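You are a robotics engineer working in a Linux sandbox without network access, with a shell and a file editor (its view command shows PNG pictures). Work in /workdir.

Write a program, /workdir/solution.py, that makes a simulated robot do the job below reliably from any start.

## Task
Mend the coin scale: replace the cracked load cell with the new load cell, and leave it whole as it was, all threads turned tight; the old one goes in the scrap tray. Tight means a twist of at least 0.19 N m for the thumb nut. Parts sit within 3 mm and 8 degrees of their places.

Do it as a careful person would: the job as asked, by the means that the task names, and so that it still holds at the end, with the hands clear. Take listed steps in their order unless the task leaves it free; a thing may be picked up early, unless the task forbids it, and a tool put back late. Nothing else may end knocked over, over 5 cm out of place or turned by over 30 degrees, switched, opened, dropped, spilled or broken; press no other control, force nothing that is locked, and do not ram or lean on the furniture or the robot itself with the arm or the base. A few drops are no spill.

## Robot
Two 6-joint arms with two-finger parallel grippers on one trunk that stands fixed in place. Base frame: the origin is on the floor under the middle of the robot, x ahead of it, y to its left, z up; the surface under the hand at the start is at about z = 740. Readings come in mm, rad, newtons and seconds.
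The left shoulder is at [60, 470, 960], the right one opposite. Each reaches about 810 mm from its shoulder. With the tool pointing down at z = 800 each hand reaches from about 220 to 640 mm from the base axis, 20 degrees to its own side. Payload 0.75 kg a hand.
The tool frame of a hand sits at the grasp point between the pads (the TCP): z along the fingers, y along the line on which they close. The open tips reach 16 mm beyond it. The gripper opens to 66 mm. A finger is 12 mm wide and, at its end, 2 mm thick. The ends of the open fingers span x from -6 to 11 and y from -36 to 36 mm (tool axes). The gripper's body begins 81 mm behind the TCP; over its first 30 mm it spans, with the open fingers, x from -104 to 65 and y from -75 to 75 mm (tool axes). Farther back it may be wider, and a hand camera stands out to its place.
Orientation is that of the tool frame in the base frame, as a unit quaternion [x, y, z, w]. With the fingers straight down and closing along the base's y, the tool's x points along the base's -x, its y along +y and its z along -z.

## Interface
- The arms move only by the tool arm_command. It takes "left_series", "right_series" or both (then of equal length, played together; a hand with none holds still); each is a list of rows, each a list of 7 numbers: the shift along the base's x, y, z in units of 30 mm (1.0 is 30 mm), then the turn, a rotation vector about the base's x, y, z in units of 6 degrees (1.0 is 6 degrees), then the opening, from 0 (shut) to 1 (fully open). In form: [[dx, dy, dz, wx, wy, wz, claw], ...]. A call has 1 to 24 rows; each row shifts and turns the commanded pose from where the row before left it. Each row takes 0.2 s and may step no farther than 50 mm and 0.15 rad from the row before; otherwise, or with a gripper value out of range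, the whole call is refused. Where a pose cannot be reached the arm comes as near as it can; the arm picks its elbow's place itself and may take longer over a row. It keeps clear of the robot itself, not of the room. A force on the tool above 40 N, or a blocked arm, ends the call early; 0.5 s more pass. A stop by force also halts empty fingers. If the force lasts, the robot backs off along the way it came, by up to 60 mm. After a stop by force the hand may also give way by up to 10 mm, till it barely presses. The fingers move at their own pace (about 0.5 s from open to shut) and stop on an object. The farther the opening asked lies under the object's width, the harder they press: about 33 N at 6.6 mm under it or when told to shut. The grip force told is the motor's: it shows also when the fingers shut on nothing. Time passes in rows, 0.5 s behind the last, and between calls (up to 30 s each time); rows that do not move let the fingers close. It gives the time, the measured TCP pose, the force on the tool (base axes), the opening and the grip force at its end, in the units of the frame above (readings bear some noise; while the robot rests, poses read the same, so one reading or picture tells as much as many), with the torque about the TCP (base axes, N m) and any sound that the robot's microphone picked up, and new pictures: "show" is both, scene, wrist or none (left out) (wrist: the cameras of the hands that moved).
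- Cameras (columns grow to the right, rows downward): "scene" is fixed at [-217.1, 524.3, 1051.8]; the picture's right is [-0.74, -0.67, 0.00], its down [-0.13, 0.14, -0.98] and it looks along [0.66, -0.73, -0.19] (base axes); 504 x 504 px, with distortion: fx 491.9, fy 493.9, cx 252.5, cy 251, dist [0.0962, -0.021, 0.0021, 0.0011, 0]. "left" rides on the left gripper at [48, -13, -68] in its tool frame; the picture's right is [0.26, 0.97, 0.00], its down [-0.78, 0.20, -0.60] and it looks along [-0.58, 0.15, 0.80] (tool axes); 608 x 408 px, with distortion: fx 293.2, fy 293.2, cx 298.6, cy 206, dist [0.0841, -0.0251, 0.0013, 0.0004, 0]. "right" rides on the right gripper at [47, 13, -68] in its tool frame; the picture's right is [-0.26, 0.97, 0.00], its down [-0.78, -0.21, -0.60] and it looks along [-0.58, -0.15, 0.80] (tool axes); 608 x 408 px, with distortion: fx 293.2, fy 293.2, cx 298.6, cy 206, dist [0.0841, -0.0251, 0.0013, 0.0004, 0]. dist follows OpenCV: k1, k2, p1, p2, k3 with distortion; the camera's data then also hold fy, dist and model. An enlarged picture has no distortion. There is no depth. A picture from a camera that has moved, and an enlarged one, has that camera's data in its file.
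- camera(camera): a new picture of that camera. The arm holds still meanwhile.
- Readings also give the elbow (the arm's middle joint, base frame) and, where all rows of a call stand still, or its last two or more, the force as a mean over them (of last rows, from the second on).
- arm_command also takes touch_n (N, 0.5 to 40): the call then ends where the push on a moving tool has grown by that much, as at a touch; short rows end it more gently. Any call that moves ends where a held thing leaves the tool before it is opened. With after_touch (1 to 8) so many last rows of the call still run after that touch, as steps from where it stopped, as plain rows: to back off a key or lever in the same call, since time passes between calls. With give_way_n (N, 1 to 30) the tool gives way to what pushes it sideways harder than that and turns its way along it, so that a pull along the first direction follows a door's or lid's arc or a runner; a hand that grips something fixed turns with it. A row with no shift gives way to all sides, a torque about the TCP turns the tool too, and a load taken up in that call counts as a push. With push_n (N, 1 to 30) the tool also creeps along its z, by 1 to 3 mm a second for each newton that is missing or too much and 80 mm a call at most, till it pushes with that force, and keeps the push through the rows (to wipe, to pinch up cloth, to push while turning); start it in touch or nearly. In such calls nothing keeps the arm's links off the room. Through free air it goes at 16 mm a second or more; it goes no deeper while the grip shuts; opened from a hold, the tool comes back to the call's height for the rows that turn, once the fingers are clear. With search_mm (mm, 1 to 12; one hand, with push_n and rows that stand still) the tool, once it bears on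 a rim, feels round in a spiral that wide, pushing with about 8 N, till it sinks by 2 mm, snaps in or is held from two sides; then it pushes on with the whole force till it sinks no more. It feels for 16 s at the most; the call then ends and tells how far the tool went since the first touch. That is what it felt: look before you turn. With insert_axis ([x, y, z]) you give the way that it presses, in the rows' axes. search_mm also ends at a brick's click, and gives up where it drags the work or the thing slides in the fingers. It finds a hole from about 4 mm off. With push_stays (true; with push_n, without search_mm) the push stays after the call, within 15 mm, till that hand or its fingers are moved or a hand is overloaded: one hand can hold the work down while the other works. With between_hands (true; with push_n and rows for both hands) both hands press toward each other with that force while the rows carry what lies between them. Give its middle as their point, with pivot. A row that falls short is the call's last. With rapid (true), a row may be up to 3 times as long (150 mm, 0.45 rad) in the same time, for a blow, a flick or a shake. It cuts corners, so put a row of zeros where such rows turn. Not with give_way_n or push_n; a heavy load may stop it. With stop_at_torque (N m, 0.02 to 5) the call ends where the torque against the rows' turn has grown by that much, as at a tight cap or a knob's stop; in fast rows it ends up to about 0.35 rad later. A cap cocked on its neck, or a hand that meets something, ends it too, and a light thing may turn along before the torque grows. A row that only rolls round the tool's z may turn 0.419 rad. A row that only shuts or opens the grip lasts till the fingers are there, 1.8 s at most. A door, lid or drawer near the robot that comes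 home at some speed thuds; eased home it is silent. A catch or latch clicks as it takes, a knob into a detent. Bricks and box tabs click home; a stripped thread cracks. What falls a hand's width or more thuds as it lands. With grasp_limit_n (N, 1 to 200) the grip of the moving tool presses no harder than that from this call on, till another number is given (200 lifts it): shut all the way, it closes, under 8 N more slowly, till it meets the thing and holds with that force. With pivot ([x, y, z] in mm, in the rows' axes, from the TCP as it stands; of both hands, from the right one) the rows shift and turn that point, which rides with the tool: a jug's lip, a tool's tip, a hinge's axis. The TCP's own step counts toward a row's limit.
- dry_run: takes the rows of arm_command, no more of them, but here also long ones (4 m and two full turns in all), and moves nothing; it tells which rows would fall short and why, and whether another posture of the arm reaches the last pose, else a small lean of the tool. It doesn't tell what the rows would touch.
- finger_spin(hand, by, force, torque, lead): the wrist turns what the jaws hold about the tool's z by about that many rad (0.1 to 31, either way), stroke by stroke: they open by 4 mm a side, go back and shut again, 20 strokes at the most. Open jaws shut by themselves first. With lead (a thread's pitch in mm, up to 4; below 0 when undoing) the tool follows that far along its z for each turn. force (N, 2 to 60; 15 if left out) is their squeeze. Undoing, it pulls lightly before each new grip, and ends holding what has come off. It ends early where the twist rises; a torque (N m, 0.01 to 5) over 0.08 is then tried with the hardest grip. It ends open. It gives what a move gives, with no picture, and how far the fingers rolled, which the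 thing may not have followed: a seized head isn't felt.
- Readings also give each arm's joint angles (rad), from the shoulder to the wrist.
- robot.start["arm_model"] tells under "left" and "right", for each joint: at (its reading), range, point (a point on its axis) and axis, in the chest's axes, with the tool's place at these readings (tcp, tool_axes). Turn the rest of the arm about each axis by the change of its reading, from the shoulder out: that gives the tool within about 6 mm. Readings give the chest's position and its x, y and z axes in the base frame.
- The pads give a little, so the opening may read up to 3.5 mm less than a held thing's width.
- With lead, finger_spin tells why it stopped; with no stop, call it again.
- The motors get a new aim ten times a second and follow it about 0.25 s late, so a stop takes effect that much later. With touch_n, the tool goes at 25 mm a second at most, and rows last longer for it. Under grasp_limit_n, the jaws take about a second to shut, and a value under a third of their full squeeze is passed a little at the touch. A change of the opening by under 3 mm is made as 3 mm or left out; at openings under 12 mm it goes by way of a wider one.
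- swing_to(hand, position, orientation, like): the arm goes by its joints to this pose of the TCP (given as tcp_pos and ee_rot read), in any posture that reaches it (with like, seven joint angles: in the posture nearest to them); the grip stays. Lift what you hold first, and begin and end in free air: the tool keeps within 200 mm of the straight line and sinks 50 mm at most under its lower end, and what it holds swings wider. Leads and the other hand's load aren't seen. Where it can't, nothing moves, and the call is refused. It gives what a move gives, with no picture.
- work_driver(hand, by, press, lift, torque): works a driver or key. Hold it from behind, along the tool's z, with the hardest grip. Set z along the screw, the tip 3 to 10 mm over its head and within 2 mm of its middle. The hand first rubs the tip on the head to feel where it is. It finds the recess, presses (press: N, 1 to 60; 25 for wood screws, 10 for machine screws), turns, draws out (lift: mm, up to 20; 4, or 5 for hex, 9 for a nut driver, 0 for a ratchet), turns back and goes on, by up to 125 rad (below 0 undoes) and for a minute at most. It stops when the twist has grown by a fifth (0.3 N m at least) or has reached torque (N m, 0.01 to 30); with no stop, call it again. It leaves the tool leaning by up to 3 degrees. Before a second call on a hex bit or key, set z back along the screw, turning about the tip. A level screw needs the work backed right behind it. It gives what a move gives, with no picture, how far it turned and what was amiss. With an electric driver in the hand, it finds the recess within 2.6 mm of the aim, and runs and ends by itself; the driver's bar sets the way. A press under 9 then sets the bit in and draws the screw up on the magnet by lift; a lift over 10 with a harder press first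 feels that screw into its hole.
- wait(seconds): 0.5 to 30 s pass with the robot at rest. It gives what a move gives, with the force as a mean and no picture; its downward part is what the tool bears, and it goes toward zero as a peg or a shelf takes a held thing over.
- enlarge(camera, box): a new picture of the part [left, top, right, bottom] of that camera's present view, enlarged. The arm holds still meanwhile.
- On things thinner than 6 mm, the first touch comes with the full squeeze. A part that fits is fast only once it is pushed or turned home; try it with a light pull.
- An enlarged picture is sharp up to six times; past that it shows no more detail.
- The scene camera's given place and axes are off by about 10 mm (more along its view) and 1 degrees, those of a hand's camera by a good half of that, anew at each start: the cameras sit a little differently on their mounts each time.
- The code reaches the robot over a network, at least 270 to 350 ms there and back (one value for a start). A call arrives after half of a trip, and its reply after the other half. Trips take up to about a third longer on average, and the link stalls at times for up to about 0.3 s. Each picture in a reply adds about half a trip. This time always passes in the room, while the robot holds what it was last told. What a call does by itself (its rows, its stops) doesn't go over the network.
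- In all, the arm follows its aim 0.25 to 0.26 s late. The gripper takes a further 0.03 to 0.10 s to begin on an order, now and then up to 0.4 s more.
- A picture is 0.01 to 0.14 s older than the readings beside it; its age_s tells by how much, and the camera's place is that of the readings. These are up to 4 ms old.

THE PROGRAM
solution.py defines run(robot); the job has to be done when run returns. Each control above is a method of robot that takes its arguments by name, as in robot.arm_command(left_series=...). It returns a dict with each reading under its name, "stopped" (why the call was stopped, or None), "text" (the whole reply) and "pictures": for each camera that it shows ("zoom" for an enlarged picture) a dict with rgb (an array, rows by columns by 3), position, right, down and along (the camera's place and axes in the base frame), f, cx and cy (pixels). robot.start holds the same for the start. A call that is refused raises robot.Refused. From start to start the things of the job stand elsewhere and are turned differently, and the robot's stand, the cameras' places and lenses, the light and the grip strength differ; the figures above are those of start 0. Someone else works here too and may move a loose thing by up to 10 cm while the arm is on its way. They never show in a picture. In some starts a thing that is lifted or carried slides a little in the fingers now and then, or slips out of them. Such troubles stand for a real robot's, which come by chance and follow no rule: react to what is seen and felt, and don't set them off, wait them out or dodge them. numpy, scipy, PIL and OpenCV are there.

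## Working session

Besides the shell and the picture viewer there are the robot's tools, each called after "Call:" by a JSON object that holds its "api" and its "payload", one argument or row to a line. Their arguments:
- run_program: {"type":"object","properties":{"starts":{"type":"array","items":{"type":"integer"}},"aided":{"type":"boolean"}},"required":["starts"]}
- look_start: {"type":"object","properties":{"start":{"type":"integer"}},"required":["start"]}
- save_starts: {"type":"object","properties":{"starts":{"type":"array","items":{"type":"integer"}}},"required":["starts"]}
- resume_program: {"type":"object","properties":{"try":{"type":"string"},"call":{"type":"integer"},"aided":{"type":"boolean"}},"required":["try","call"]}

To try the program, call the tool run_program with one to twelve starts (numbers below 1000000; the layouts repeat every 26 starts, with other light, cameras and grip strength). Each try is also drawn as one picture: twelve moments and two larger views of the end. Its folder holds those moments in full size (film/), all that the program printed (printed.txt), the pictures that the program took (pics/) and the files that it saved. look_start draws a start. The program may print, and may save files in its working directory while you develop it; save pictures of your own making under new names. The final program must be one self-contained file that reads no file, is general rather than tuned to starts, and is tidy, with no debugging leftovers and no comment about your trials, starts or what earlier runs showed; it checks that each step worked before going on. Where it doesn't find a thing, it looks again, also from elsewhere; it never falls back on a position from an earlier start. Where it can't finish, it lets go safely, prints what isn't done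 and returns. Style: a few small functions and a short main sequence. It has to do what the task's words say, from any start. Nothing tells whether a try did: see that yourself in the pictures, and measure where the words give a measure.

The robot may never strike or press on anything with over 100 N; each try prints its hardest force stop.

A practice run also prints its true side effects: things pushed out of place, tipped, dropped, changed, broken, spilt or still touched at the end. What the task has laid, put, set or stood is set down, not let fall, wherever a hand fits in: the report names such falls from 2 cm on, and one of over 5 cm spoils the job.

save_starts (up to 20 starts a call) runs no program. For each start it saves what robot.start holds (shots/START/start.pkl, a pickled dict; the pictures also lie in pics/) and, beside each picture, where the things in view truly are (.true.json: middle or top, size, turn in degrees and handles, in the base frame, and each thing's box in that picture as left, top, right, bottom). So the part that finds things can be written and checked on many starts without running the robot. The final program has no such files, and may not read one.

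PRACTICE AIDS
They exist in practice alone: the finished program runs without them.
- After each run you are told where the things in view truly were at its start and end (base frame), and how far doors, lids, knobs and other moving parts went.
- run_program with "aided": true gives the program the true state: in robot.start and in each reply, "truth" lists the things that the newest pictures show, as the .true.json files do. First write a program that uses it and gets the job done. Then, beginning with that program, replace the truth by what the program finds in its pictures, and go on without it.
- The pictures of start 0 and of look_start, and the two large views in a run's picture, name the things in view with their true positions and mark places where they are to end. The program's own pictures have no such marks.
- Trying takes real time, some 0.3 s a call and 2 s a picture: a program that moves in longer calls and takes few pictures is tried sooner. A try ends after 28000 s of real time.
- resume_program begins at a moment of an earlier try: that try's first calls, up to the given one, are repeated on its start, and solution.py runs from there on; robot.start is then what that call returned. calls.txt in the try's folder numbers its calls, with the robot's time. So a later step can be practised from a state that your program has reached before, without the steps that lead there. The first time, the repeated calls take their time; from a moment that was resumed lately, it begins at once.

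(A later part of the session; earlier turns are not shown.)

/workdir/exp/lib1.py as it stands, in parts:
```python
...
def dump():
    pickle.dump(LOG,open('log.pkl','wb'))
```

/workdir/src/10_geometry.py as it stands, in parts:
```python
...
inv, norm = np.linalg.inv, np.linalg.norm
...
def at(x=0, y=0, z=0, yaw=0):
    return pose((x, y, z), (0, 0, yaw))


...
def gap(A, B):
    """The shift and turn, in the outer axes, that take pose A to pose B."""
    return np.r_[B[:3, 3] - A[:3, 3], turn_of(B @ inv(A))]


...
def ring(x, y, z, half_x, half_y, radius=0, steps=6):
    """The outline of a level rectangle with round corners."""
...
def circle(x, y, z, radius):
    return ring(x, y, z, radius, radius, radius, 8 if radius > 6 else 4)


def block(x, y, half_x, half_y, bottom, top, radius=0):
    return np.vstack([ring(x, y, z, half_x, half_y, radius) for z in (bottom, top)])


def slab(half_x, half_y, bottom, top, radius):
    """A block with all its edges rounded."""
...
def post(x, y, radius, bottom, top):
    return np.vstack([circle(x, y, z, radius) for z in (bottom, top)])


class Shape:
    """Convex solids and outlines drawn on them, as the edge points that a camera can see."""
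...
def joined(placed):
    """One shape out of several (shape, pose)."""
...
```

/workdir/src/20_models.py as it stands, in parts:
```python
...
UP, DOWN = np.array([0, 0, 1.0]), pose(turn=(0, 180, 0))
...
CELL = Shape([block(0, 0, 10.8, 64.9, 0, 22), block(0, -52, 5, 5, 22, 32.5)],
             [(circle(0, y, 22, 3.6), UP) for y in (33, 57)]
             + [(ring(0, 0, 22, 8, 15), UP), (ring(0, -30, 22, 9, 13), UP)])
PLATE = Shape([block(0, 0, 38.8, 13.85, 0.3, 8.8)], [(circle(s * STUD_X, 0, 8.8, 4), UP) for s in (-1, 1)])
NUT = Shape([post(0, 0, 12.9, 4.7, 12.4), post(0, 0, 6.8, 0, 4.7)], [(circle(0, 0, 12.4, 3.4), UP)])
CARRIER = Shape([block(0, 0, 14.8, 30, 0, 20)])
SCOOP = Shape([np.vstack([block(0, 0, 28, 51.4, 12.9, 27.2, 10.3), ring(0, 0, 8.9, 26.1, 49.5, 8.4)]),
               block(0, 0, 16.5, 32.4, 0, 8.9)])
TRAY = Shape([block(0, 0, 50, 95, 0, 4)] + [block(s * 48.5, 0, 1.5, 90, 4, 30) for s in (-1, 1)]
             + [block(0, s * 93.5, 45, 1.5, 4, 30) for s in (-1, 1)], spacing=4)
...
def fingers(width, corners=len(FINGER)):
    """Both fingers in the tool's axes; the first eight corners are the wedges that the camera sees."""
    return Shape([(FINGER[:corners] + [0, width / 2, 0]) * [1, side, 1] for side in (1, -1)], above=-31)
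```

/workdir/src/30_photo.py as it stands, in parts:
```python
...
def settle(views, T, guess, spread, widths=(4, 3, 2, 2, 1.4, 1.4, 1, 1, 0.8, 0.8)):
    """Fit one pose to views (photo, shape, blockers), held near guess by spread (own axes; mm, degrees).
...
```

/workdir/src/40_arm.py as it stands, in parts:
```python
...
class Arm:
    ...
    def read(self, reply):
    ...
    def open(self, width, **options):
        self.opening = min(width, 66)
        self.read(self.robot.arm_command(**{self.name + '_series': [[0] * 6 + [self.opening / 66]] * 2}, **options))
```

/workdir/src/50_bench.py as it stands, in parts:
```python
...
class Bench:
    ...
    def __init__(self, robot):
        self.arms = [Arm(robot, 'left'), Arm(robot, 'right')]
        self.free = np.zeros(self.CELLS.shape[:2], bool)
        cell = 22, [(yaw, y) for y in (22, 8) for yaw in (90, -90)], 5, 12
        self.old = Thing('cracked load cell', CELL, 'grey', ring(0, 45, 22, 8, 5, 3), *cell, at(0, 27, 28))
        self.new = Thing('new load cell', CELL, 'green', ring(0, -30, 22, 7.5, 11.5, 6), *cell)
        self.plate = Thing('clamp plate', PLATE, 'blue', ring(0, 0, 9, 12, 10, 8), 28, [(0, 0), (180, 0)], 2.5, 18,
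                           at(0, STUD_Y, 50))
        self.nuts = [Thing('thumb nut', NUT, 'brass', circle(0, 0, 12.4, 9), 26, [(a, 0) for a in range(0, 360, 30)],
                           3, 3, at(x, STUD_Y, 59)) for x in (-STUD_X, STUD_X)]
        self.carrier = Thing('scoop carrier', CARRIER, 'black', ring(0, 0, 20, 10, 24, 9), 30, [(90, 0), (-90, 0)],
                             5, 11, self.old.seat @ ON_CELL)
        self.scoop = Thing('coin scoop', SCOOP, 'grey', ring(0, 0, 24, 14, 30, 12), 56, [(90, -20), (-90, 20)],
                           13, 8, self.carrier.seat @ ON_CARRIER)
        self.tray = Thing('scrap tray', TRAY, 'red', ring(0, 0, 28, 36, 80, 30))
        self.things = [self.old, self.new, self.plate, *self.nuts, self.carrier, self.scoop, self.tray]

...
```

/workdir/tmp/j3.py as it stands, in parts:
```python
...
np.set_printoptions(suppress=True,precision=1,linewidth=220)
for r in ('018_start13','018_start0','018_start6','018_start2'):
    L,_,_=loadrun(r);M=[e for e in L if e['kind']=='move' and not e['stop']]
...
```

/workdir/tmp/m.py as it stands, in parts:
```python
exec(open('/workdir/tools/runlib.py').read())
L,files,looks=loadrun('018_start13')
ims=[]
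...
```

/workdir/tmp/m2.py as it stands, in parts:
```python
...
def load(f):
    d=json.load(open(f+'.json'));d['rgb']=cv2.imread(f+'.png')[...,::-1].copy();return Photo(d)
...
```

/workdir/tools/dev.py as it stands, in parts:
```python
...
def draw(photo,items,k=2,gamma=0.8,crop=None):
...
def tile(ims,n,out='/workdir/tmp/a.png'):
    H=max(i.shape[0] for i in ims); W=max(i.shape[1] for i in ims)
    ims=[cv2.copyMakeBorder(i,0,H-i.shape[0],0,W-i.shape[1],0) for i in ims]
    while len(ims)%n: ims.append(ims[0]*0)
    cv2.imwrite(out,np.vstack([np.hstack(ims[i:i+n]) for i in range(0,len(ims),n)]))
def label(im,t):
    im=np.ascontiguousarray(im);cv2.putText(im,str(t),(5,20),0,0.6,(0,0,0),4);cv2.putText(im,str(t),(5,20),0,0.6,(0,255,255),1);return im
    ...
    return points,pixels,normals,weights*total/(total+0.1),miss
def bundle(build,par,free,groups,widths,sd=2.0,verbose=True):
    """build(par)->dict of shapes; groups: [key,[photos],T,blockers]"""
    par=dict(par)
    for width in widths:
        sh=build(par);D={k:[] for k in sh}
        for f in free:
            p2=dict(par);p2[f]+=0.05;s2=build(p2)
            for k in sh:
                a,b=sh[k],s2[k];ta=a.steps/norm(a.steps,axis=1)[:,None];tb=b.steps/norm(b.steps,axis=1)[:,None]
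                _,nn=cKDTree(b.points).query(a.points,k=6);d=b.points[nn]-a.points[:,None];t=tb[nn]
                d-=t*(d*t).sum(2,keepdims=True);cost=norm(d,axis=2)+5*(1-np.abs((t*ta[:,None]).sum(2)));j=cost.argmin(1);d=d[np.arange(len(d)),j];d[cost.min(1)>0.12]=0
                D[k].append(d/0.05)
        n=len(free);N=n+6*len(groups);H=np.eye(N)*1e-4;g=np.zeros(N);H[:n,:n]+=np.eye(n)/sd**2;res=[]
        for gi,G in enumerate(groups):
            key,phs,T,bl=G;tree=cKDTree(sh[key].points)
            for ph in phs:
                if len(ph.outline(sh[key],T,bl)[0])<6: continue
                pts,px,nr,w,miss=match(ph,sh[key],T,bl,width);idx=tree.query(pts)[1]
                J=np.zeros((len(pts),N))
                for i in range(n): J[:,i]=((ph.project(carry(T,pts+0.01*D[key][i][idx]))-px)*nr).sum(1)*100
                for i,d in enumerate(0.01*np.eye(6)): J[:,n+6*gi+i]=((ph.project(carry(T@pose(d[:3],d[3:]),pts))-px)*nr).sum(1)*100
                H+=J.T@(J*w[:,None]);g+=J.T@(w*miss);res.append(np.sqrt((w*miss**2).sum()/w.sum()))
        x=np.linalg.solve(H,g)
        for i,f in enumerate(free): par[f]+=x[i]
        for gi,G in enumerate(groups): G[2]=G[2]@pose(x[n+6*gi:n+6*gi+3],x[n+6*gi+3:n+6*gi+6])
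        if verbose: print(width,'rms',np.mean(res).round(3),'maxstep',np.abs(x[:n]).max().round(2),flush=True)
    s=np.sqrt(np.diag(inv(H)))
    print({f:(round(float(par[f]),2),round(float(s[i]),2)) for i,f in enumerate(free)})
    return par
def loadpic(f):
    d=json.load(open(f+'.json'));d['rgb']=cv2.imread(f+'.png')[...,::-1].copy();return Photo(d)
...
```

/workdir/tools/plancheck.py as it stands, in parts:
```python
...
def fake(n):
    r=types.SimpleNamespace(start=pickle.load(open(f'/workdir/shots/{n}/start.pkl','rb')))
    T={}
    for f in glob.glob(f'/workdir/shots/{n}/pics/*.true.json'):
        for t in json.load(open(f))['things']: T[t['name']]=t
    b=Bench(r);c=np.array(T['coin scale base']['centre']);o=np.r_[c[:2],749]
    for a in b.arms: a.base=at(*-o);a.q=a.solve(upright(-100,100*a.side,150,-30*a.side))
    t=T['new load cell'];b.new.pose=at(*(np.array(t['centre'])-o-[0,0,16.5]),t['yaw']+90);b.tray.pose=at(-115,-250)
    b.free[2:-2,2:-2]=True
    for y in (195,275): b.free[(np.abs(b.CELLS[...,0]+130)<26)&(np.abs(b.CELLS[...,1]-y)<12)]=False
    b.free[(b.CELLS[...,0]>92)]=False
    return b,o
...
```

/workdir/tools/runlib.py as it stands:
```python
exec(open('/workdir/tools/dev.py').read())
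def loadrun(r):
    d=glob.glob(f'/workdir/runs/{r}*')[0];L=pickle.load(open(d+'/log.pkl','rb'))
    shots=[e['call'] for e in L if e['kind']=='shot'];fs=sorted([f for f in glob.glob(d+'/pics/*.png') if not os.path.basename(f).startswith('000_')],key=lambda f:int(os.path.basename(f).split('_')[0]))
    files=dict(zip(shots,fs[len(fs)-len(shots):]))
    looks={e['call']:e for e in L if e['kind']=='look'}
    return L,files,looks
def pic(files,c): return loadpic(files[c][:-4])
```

View /workdir/tmp/a.png

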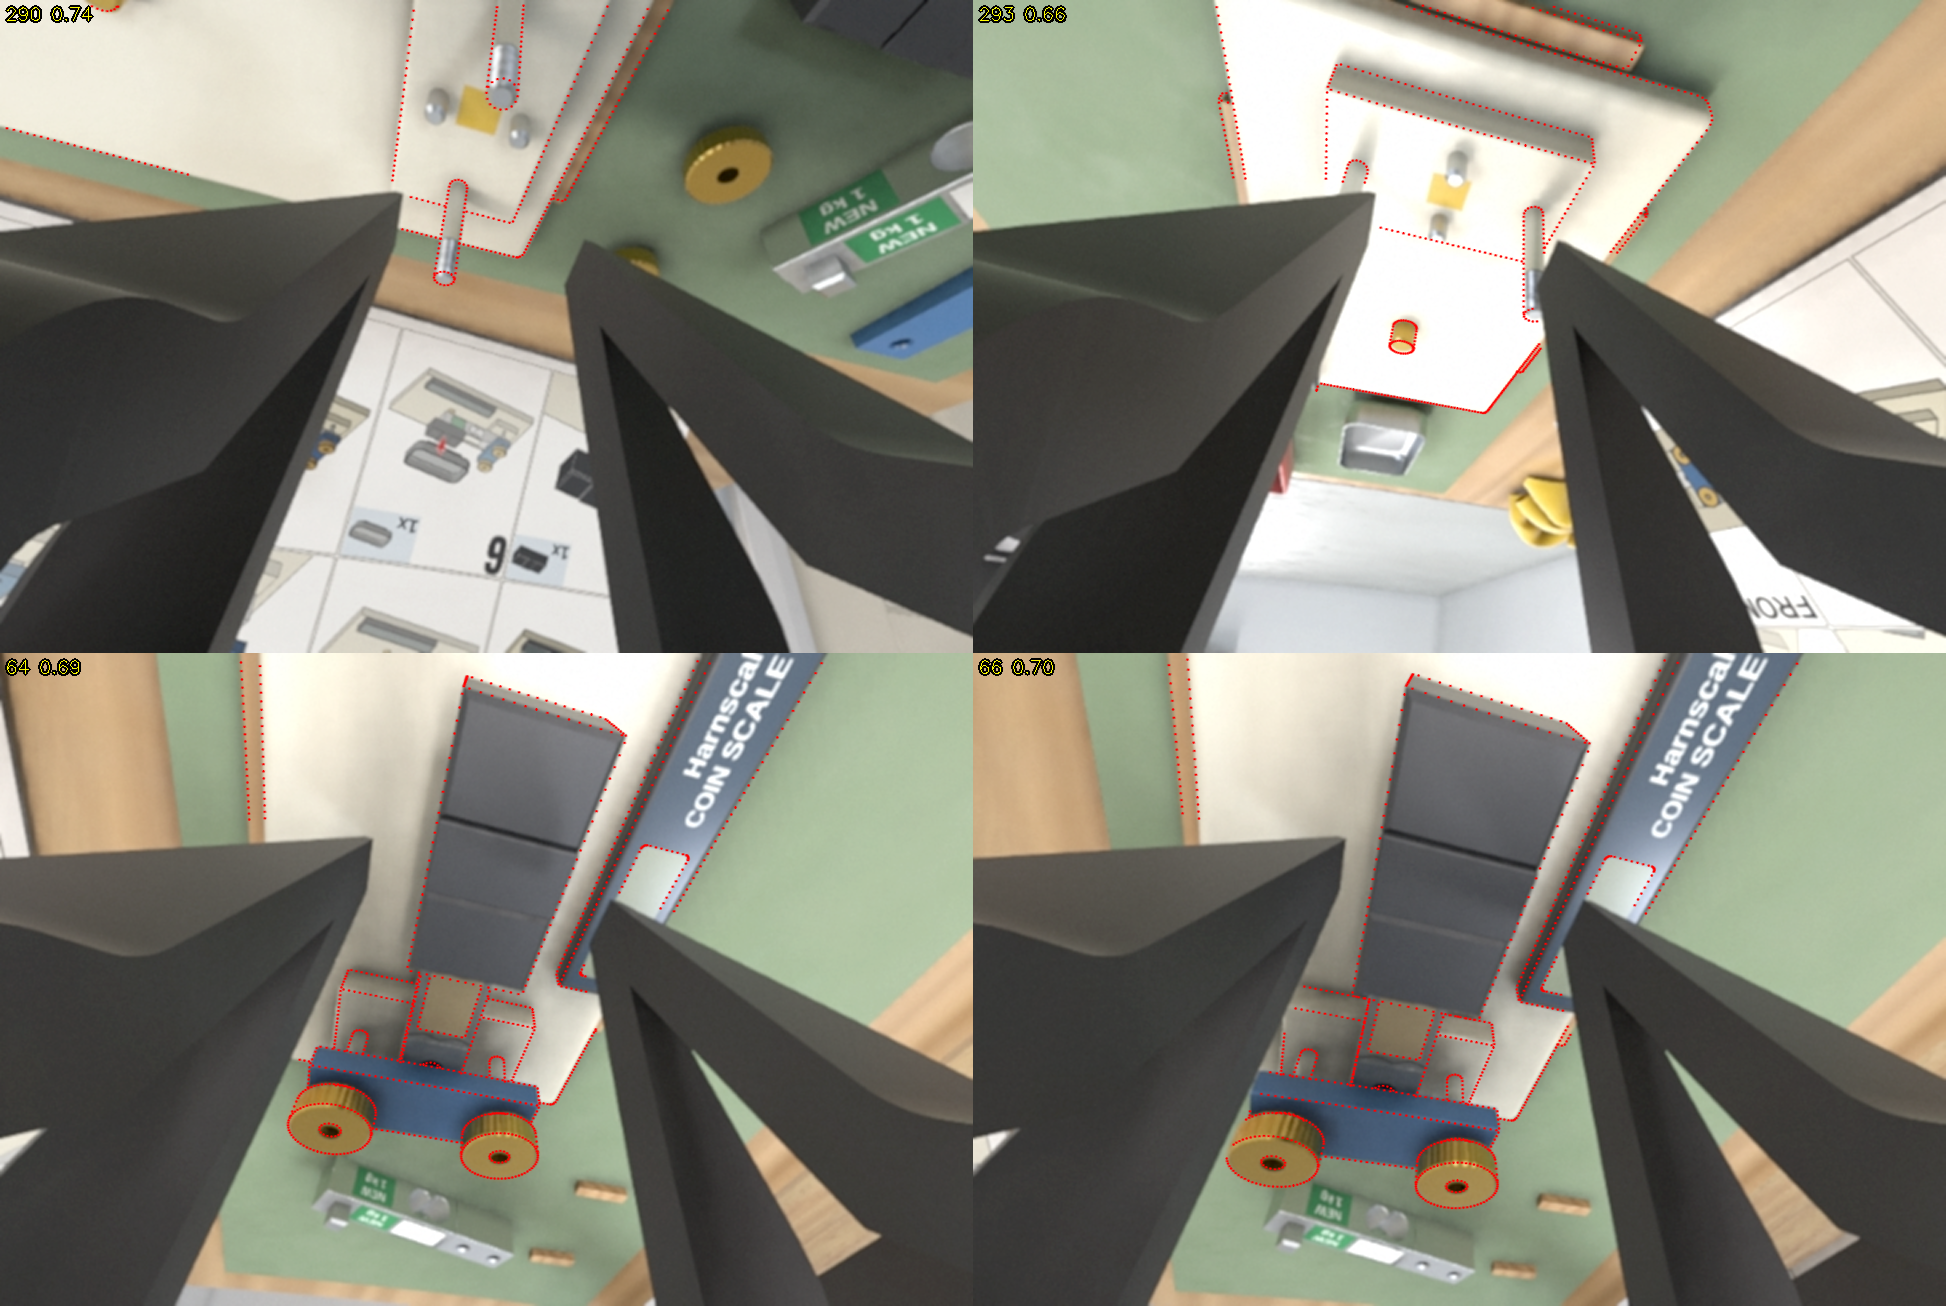

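```bash
cd /workdir && cat > tmp/bb.py <<'E'
exec(open('/workdir/tools/runlib.py').read())
import time
SH={'cracked load cell':CELL,'new load cell':CELL,'clamp plate':PLATE,'thumb nut':NUT,'scoop carrier':CARRIER,'coin scoop':SCOOP,'scrap tray':TRAY}
P=dict(hx=68,hy=108,z0=3.1,z1=15.7,r=3.4, sy=72,shx=37.5,shy=22,sr=1.5, dx=-53,dy=-33.5,dhx=12.6,dhy=64.3,dz=25,dr=2.5,
       lhx=10.5,lhy=62,cy=-1,chx=7.6,chy=24.9,cz=25.2,br=5.8,bz=26.5,by=-25,pr=3,pz=37,q=6,str=3,
       celx=10.8,cely=64.9,plx=38.8,ply=13.85,pl0=0.3,pl1=8.8,nr=12.9,n0=4.7,n1=12.4,cax=14.8,cay=30,ca1=20,ca0=0.0,sc=12.3)
def base(p):
    return Shape([slab(p['hx'],p['hy'],p['z0'],p['z1'],p['r']),slab(p['shx'],p['shy'],10,28,p['sr'])+[0,p['sy'],0],
       slab(p['dhx'],p['dhy'],12,p['dz'],p['dr'])+[p['dx'],p['dy'],0],post(0,p['by'],p['br'],p['z1'],p['bz'])]
       +[post(s*28,72,p['str'],28,68) for s in(-1,1)]
       +[np.vstack([post(0,y,p['pr'],28,p['pz']-3),circle(0,y,p['pz']-1.2,p['pr']*0.8),circle(0,y,p['pz'],p['pr']*0.3)]) for y in(60,84)],
       [(ring(p['dx'],p['cy'],p['cz'],p['chx'],p['chy'],1.5),UP),(ring(0,72,28,p['q'],p['q']),UP)],above=5)
def parts(p):
    return {'cracked load cell':Shape([block(0,0,p['celx'],p['cely'],0,22),block(0,-52,5,5,22,32.5)],[(circle(0,y,22,3.6),UP) for y in(33,57)]+[(ring(0,0,22,8,15),UP),(ring(0,-30,22,9,13),UP)]),
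     'clamp plate':Shape([block(0,0,p['plx'],p['ply'],p['pl0'],p['pl1'])],[(circle(s*28,0,p['pl1'],4),UP) for s in(-1,1)]),
     'thumb nut':Shape([post(0,0,p['nr'],p['n0'],p['n1']),post(0,0,6.8,0,p['n0'])],[(circle(0,0,p['n1'],3.4),UP)]),
     'scoop carrier':Shape([block(0,0,p['cax'],p['cay'],p['ca0'],p['ca1'])]),'coin scoop':SCOOP}
groups=[];keys={}
for r in('018_start13','018_start0','018_start6','018_start2'):
    L,files,looks=loadrun(r);last=None;n=0
    for c,e in sorted(looks.items()):
        fit=[f for f in L if f['kind']=='fit' and f['call']==c][-1 if len([f for f in L if f['kind']=='fit' and f['call']==c and 'spread' not in f]) else 0]
        if fit['share']<0.6 or len(fit['px'])<250: continue
        cam=inv(e['view'])
        if last is not None and norm(gap(last,cam))<14: continue
        last=cam
        key=tuple(i for i,t in enumerate(e['things']) if t[3]);keys[key]=[(t[0],t[1]) for t in e['things'] if t[3]]
        bl=[(fingers(round(e['width'])),e['mount'],1.0)]+[(SH[t[0]],(e['mount'] if t[2] else e['view'])@t[1],1.5) for t in e['things'] if t[1] is not None and not t[3] and t[2] in(None,e['hand'])]
        if len(key)==6 and r!='018_start13' and n%2: n+=1;continue
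        n+=1
        groups.append([key,[pic(files,c)],e['view'],bl,r,c])
print(len(groups),{k:sum(g[0]==k for g in groups) for k in keys})
def build(p):
    b=base(p);pp=parts(p)
    return {k:joined([(b,np.eye(4))]+[(pp[n],T if n!='coin scoop' else at(0,-25,50+p['sc'])) for n,T in v]) for k,v in keys.items()}
sh=build(P)
for g in groups: g[2]=settle([(g[1][0],sh[g[0]],g[3])],g[2],g[2],(5,5,5,2,2,2))[0]
src=open('/workdir/tools/dev.py').read()
exec(src[src.index('def bundle'):src.index('def loadpic')].replace('key,phs,T,bl=G;','key,phs,T,bl=G[:4];').replace("J=np.zeros((len(pts),N))","J=np.zeros((len(pts),n+6));I=np.r_[np.arange(n),n+6*gi+np.arange(6)]").replace("J[:,n+6*gi+i]","J[:,n+i]").replace("H+=J.T@(J*w[:,None]);g+=","H[np.ix_(I,I)]+=J.T@(J*w[:,None]);g[I]+="))
t=time.time()
P=bundle(build,P,[k for k in P if k not in('lhx','lhy')],groups,(2,1.5,1.2,1,1,0.8,0.8,0.8),sd=0.3)
print(time.time()-t)
sh=build(P)
sel=groups[::max(1,len(groups)//6)][:6]
tile([label(draw(g[1][0],[(sh[g[0]],g[2],g[3])],k=2),(g[4],g[5])) for g in sel[2:6]],2)
pickle.dump((P,[(g[0],g[2],g[4],g[5]) for g in groups]),open('tmp/bb.pkl','wb'))
E
timeout 570 python3 tmp/bb.py
```

```text
61 {(0, 2, 3, 4, 5, 6): 22, (0, 2, 3, 4, 5): 10, (0, 2, 3, 4): 6, (0, 2, 4): 14, (0, 2): 6, (0,): 1, (): 2}
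2 rms 0.649 maxstep 0.81
1.5 rms 0.537 maxstep 0.44
1.2 rms 0.5 maxstep 0.26
1 rms 0.475 maxstep 0.27
1 rms 0.47 maxstep 0.15
0.8 rms 0.445 maxstep 0.11
0.8 rms 0.441 maxstep 0.19
0.8 rms 0.44 maxstep 0.11
{'hx': (68.03, 0.04), 'hy': (108.1, 0.04), 'z0': (3.31, 0.15), 'z1': (15.87, 0.09), 'r': (3.82, 0.12), 'sy': (71.84, 0.03), 'shx': (37.93, 0.06), 'shy': (21.82, 0.04), 'sr': (1.23, 0.17), 'dx': (-53.19, 0.02), 'dy': (-33.02, 0.07), 'dhx': (12.92, 0.05), 'dhy': (64.85, 0.08), 'dz': (24.58, 0.11), 'dr': (1.87, 0.19), 'cy': (-0.91, 0.04), 'chx': (7.63, 0.02), 'chy': (24.92, 0.03), 'cz': (24.86, 0.06), 'br': (5.88, 0.09), 'bz': (26.39, 0.21), 'by': (-25.15, 0.18), 'pr': (3.09, 0.08), 'pz': (38.13, 0.2), 'q': (5.91, 0.08), 'str': (2.82, 0.03), 'celx': (10.89, 0.01), 'cely': (64.82, 0.02), 'plx': (38.85, 0.02), 'ply': (13.86, 0.01), 'pl0': (0.26, 0.05), 'pl1': (8.69, 0.04), 'nr': (12.9, 0.01), 'n0': (4.55, 0.05), 'n1': (12.23, 0.04), 'cax': (14.99, 0.03), 'cay': (29.95, 0.05), 'ca1': (18.47, 0.11), 'ca0': (-0.06, 0.11), 'sc': (11.72, 0.06)}
96.6044807434082
```

View /workdir/tmp/a.png

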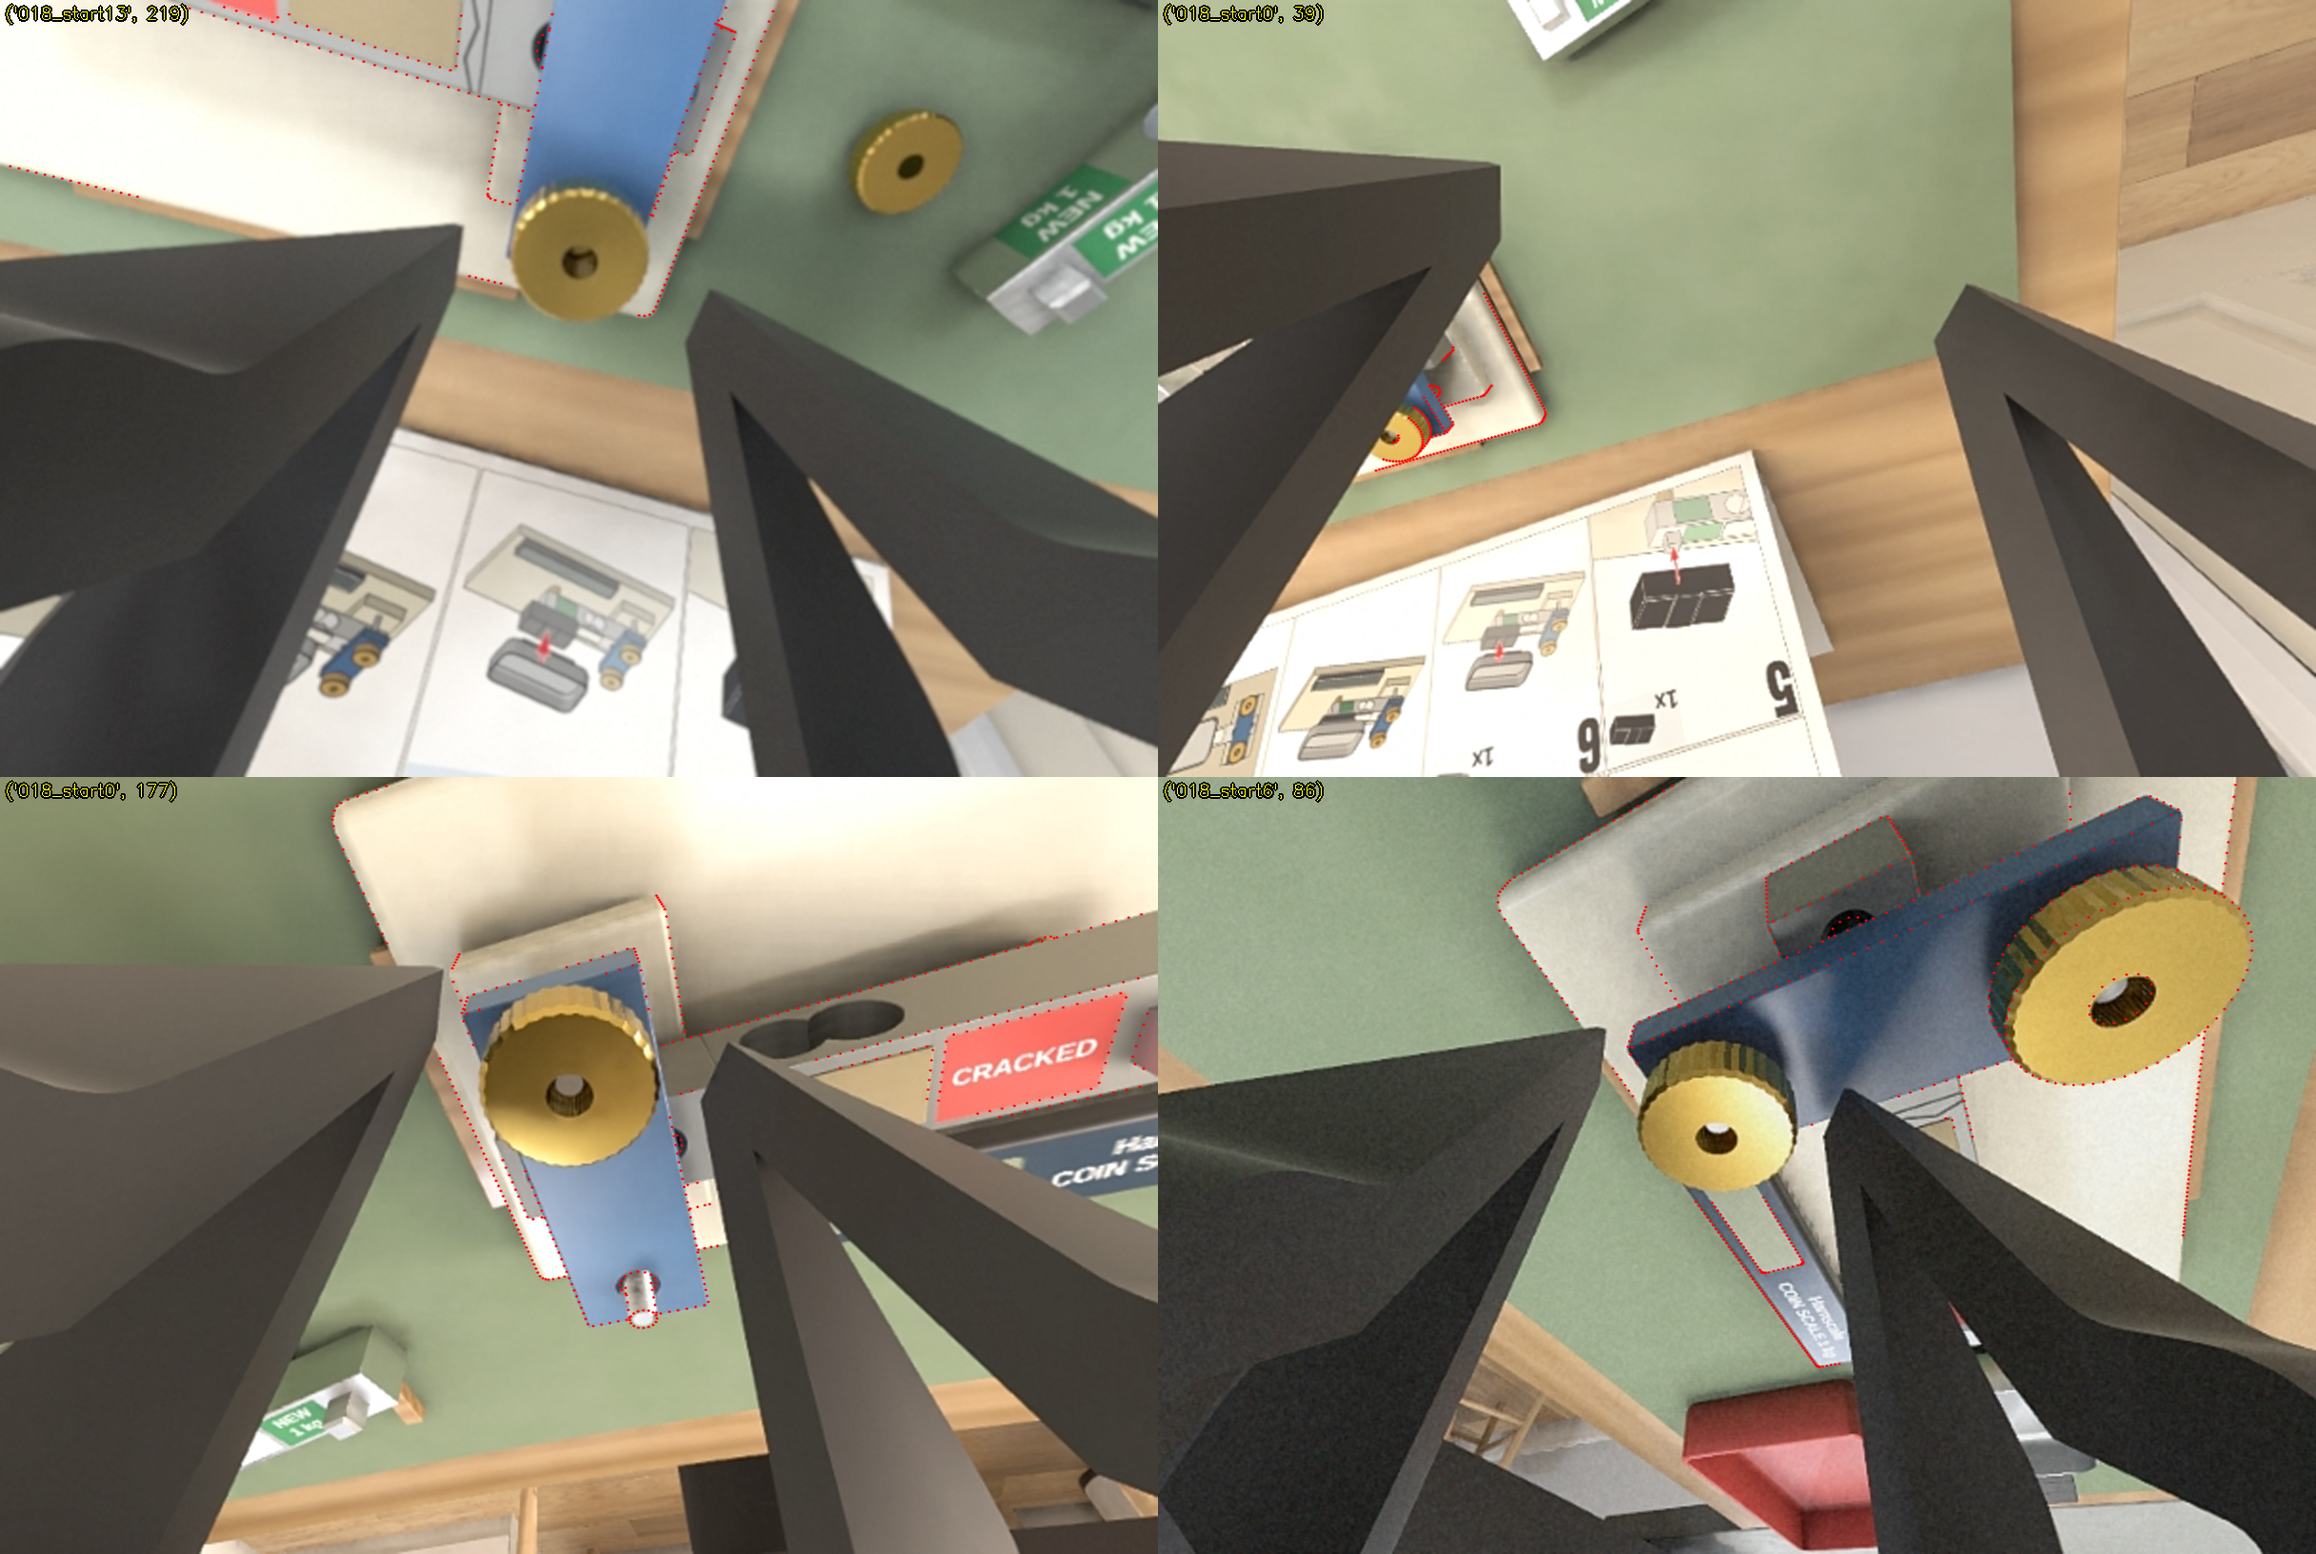

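```bash
cd /workdir && python3 - <<'E'
import json,glob
T={}
for f in glob.glob('shots/0/pics/*.true.json'):
    for t in json.load(open(f))['things']: T[t['name']+str(t.get('centre'))]={k:v for k,v in t.items() if k!='box'}
for t in T.values(): print(t)
E
```

```text
{'name': 'new load cell', 'centre': [348.0, 222.0, 769.0], 'size': [130.0, 22.0, 33.0], 'yaw': -78.0, 'tilt': 3, 'foot_top_z': [749.0, 790.0]}
{'name': 'clamp plate', 'centre': [458.0, 52.0, 803.0], 'size': [28.0, 78.0, 9.0], 'yaw': -90.0, 'tilt': 0, 'foot_top_z': [799.0, 808.0]}
{'name': 'scoop carrier', 'centre': [458.0, -45.0, 809.0], 'size': [60.0, 30.0, 20.0], 'yaw': -90.0, 'tilt': 0, 'foot_top_z': [799.0, 819.0]}
{'name': 'coin scoop', 'centre': [458.0, -45.0, 825.0], 'size': [104.0, 57.0, 27.0], 'yaw': -90.0, 'tilt': 0, 'foot_top_z': [812.0, 839.0]}
{'name': 'thumb nut', 'centre': [430.0, 52.0, 814.0], 'size': [26.0, 26.0, 13.0], 'yaw': -90.0, 'tilt': 0, 'foot_top_z': [808.0, 821.0]}
{'name': 'thumb nut', 'centre': [486.0, 52.0, 814.0], 'size': [26.0, 26.0, 13.0], 'yaw': -90.0, 'tilt': 0, 'foot_top_z': [808.0, 821.0]}
{'name': 'cracked load cell', 'centre': [458.0, 7.0, 793.0], 'size': [130.0, 22.0, 33.0], 'yaw': -90.0, 'tilt': 0, 'foot_top_z': [777.0, 810.0]}
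{'name': 'scrap', 'top': [343.0, -270.0, 753.0], 'size': [184.0, 94.0], 'yaw': -90.0}
{'name': 'scrap tray', 'centre': [343.0, -270.0, 764.0], 'size': [190.0, 100.0, 30.0], 'yaw': -90.0, 'tilt': 0, 'foot_top_z': [749.0, 779.0]}
{'name': 'repair job board', 'centre': [413.0, -20.0, 747.0], 'size': [740.0, 290.0, 15.0], 'yaw': -90.0, 'tilt': 0, 'foot_top_z': [740.0, 755.0]}
{'name': 'coin scale base', 'centre': [458.0, -20.0, 783.0], 'size': [216.0, 136.0, 68.0], 'yaw': -90.0, 'tilt': 0, 'foot_top_z': [749.0, 817.0]}
{'name': 'leaflet', 'centre': [700.0, -14.0, 873.0], 'size': [420.0, 193.0, 265.0], 'yaw': -86.0, 'tilt': 0, 'foot_top_z': [740.0, 1005.0]}
```

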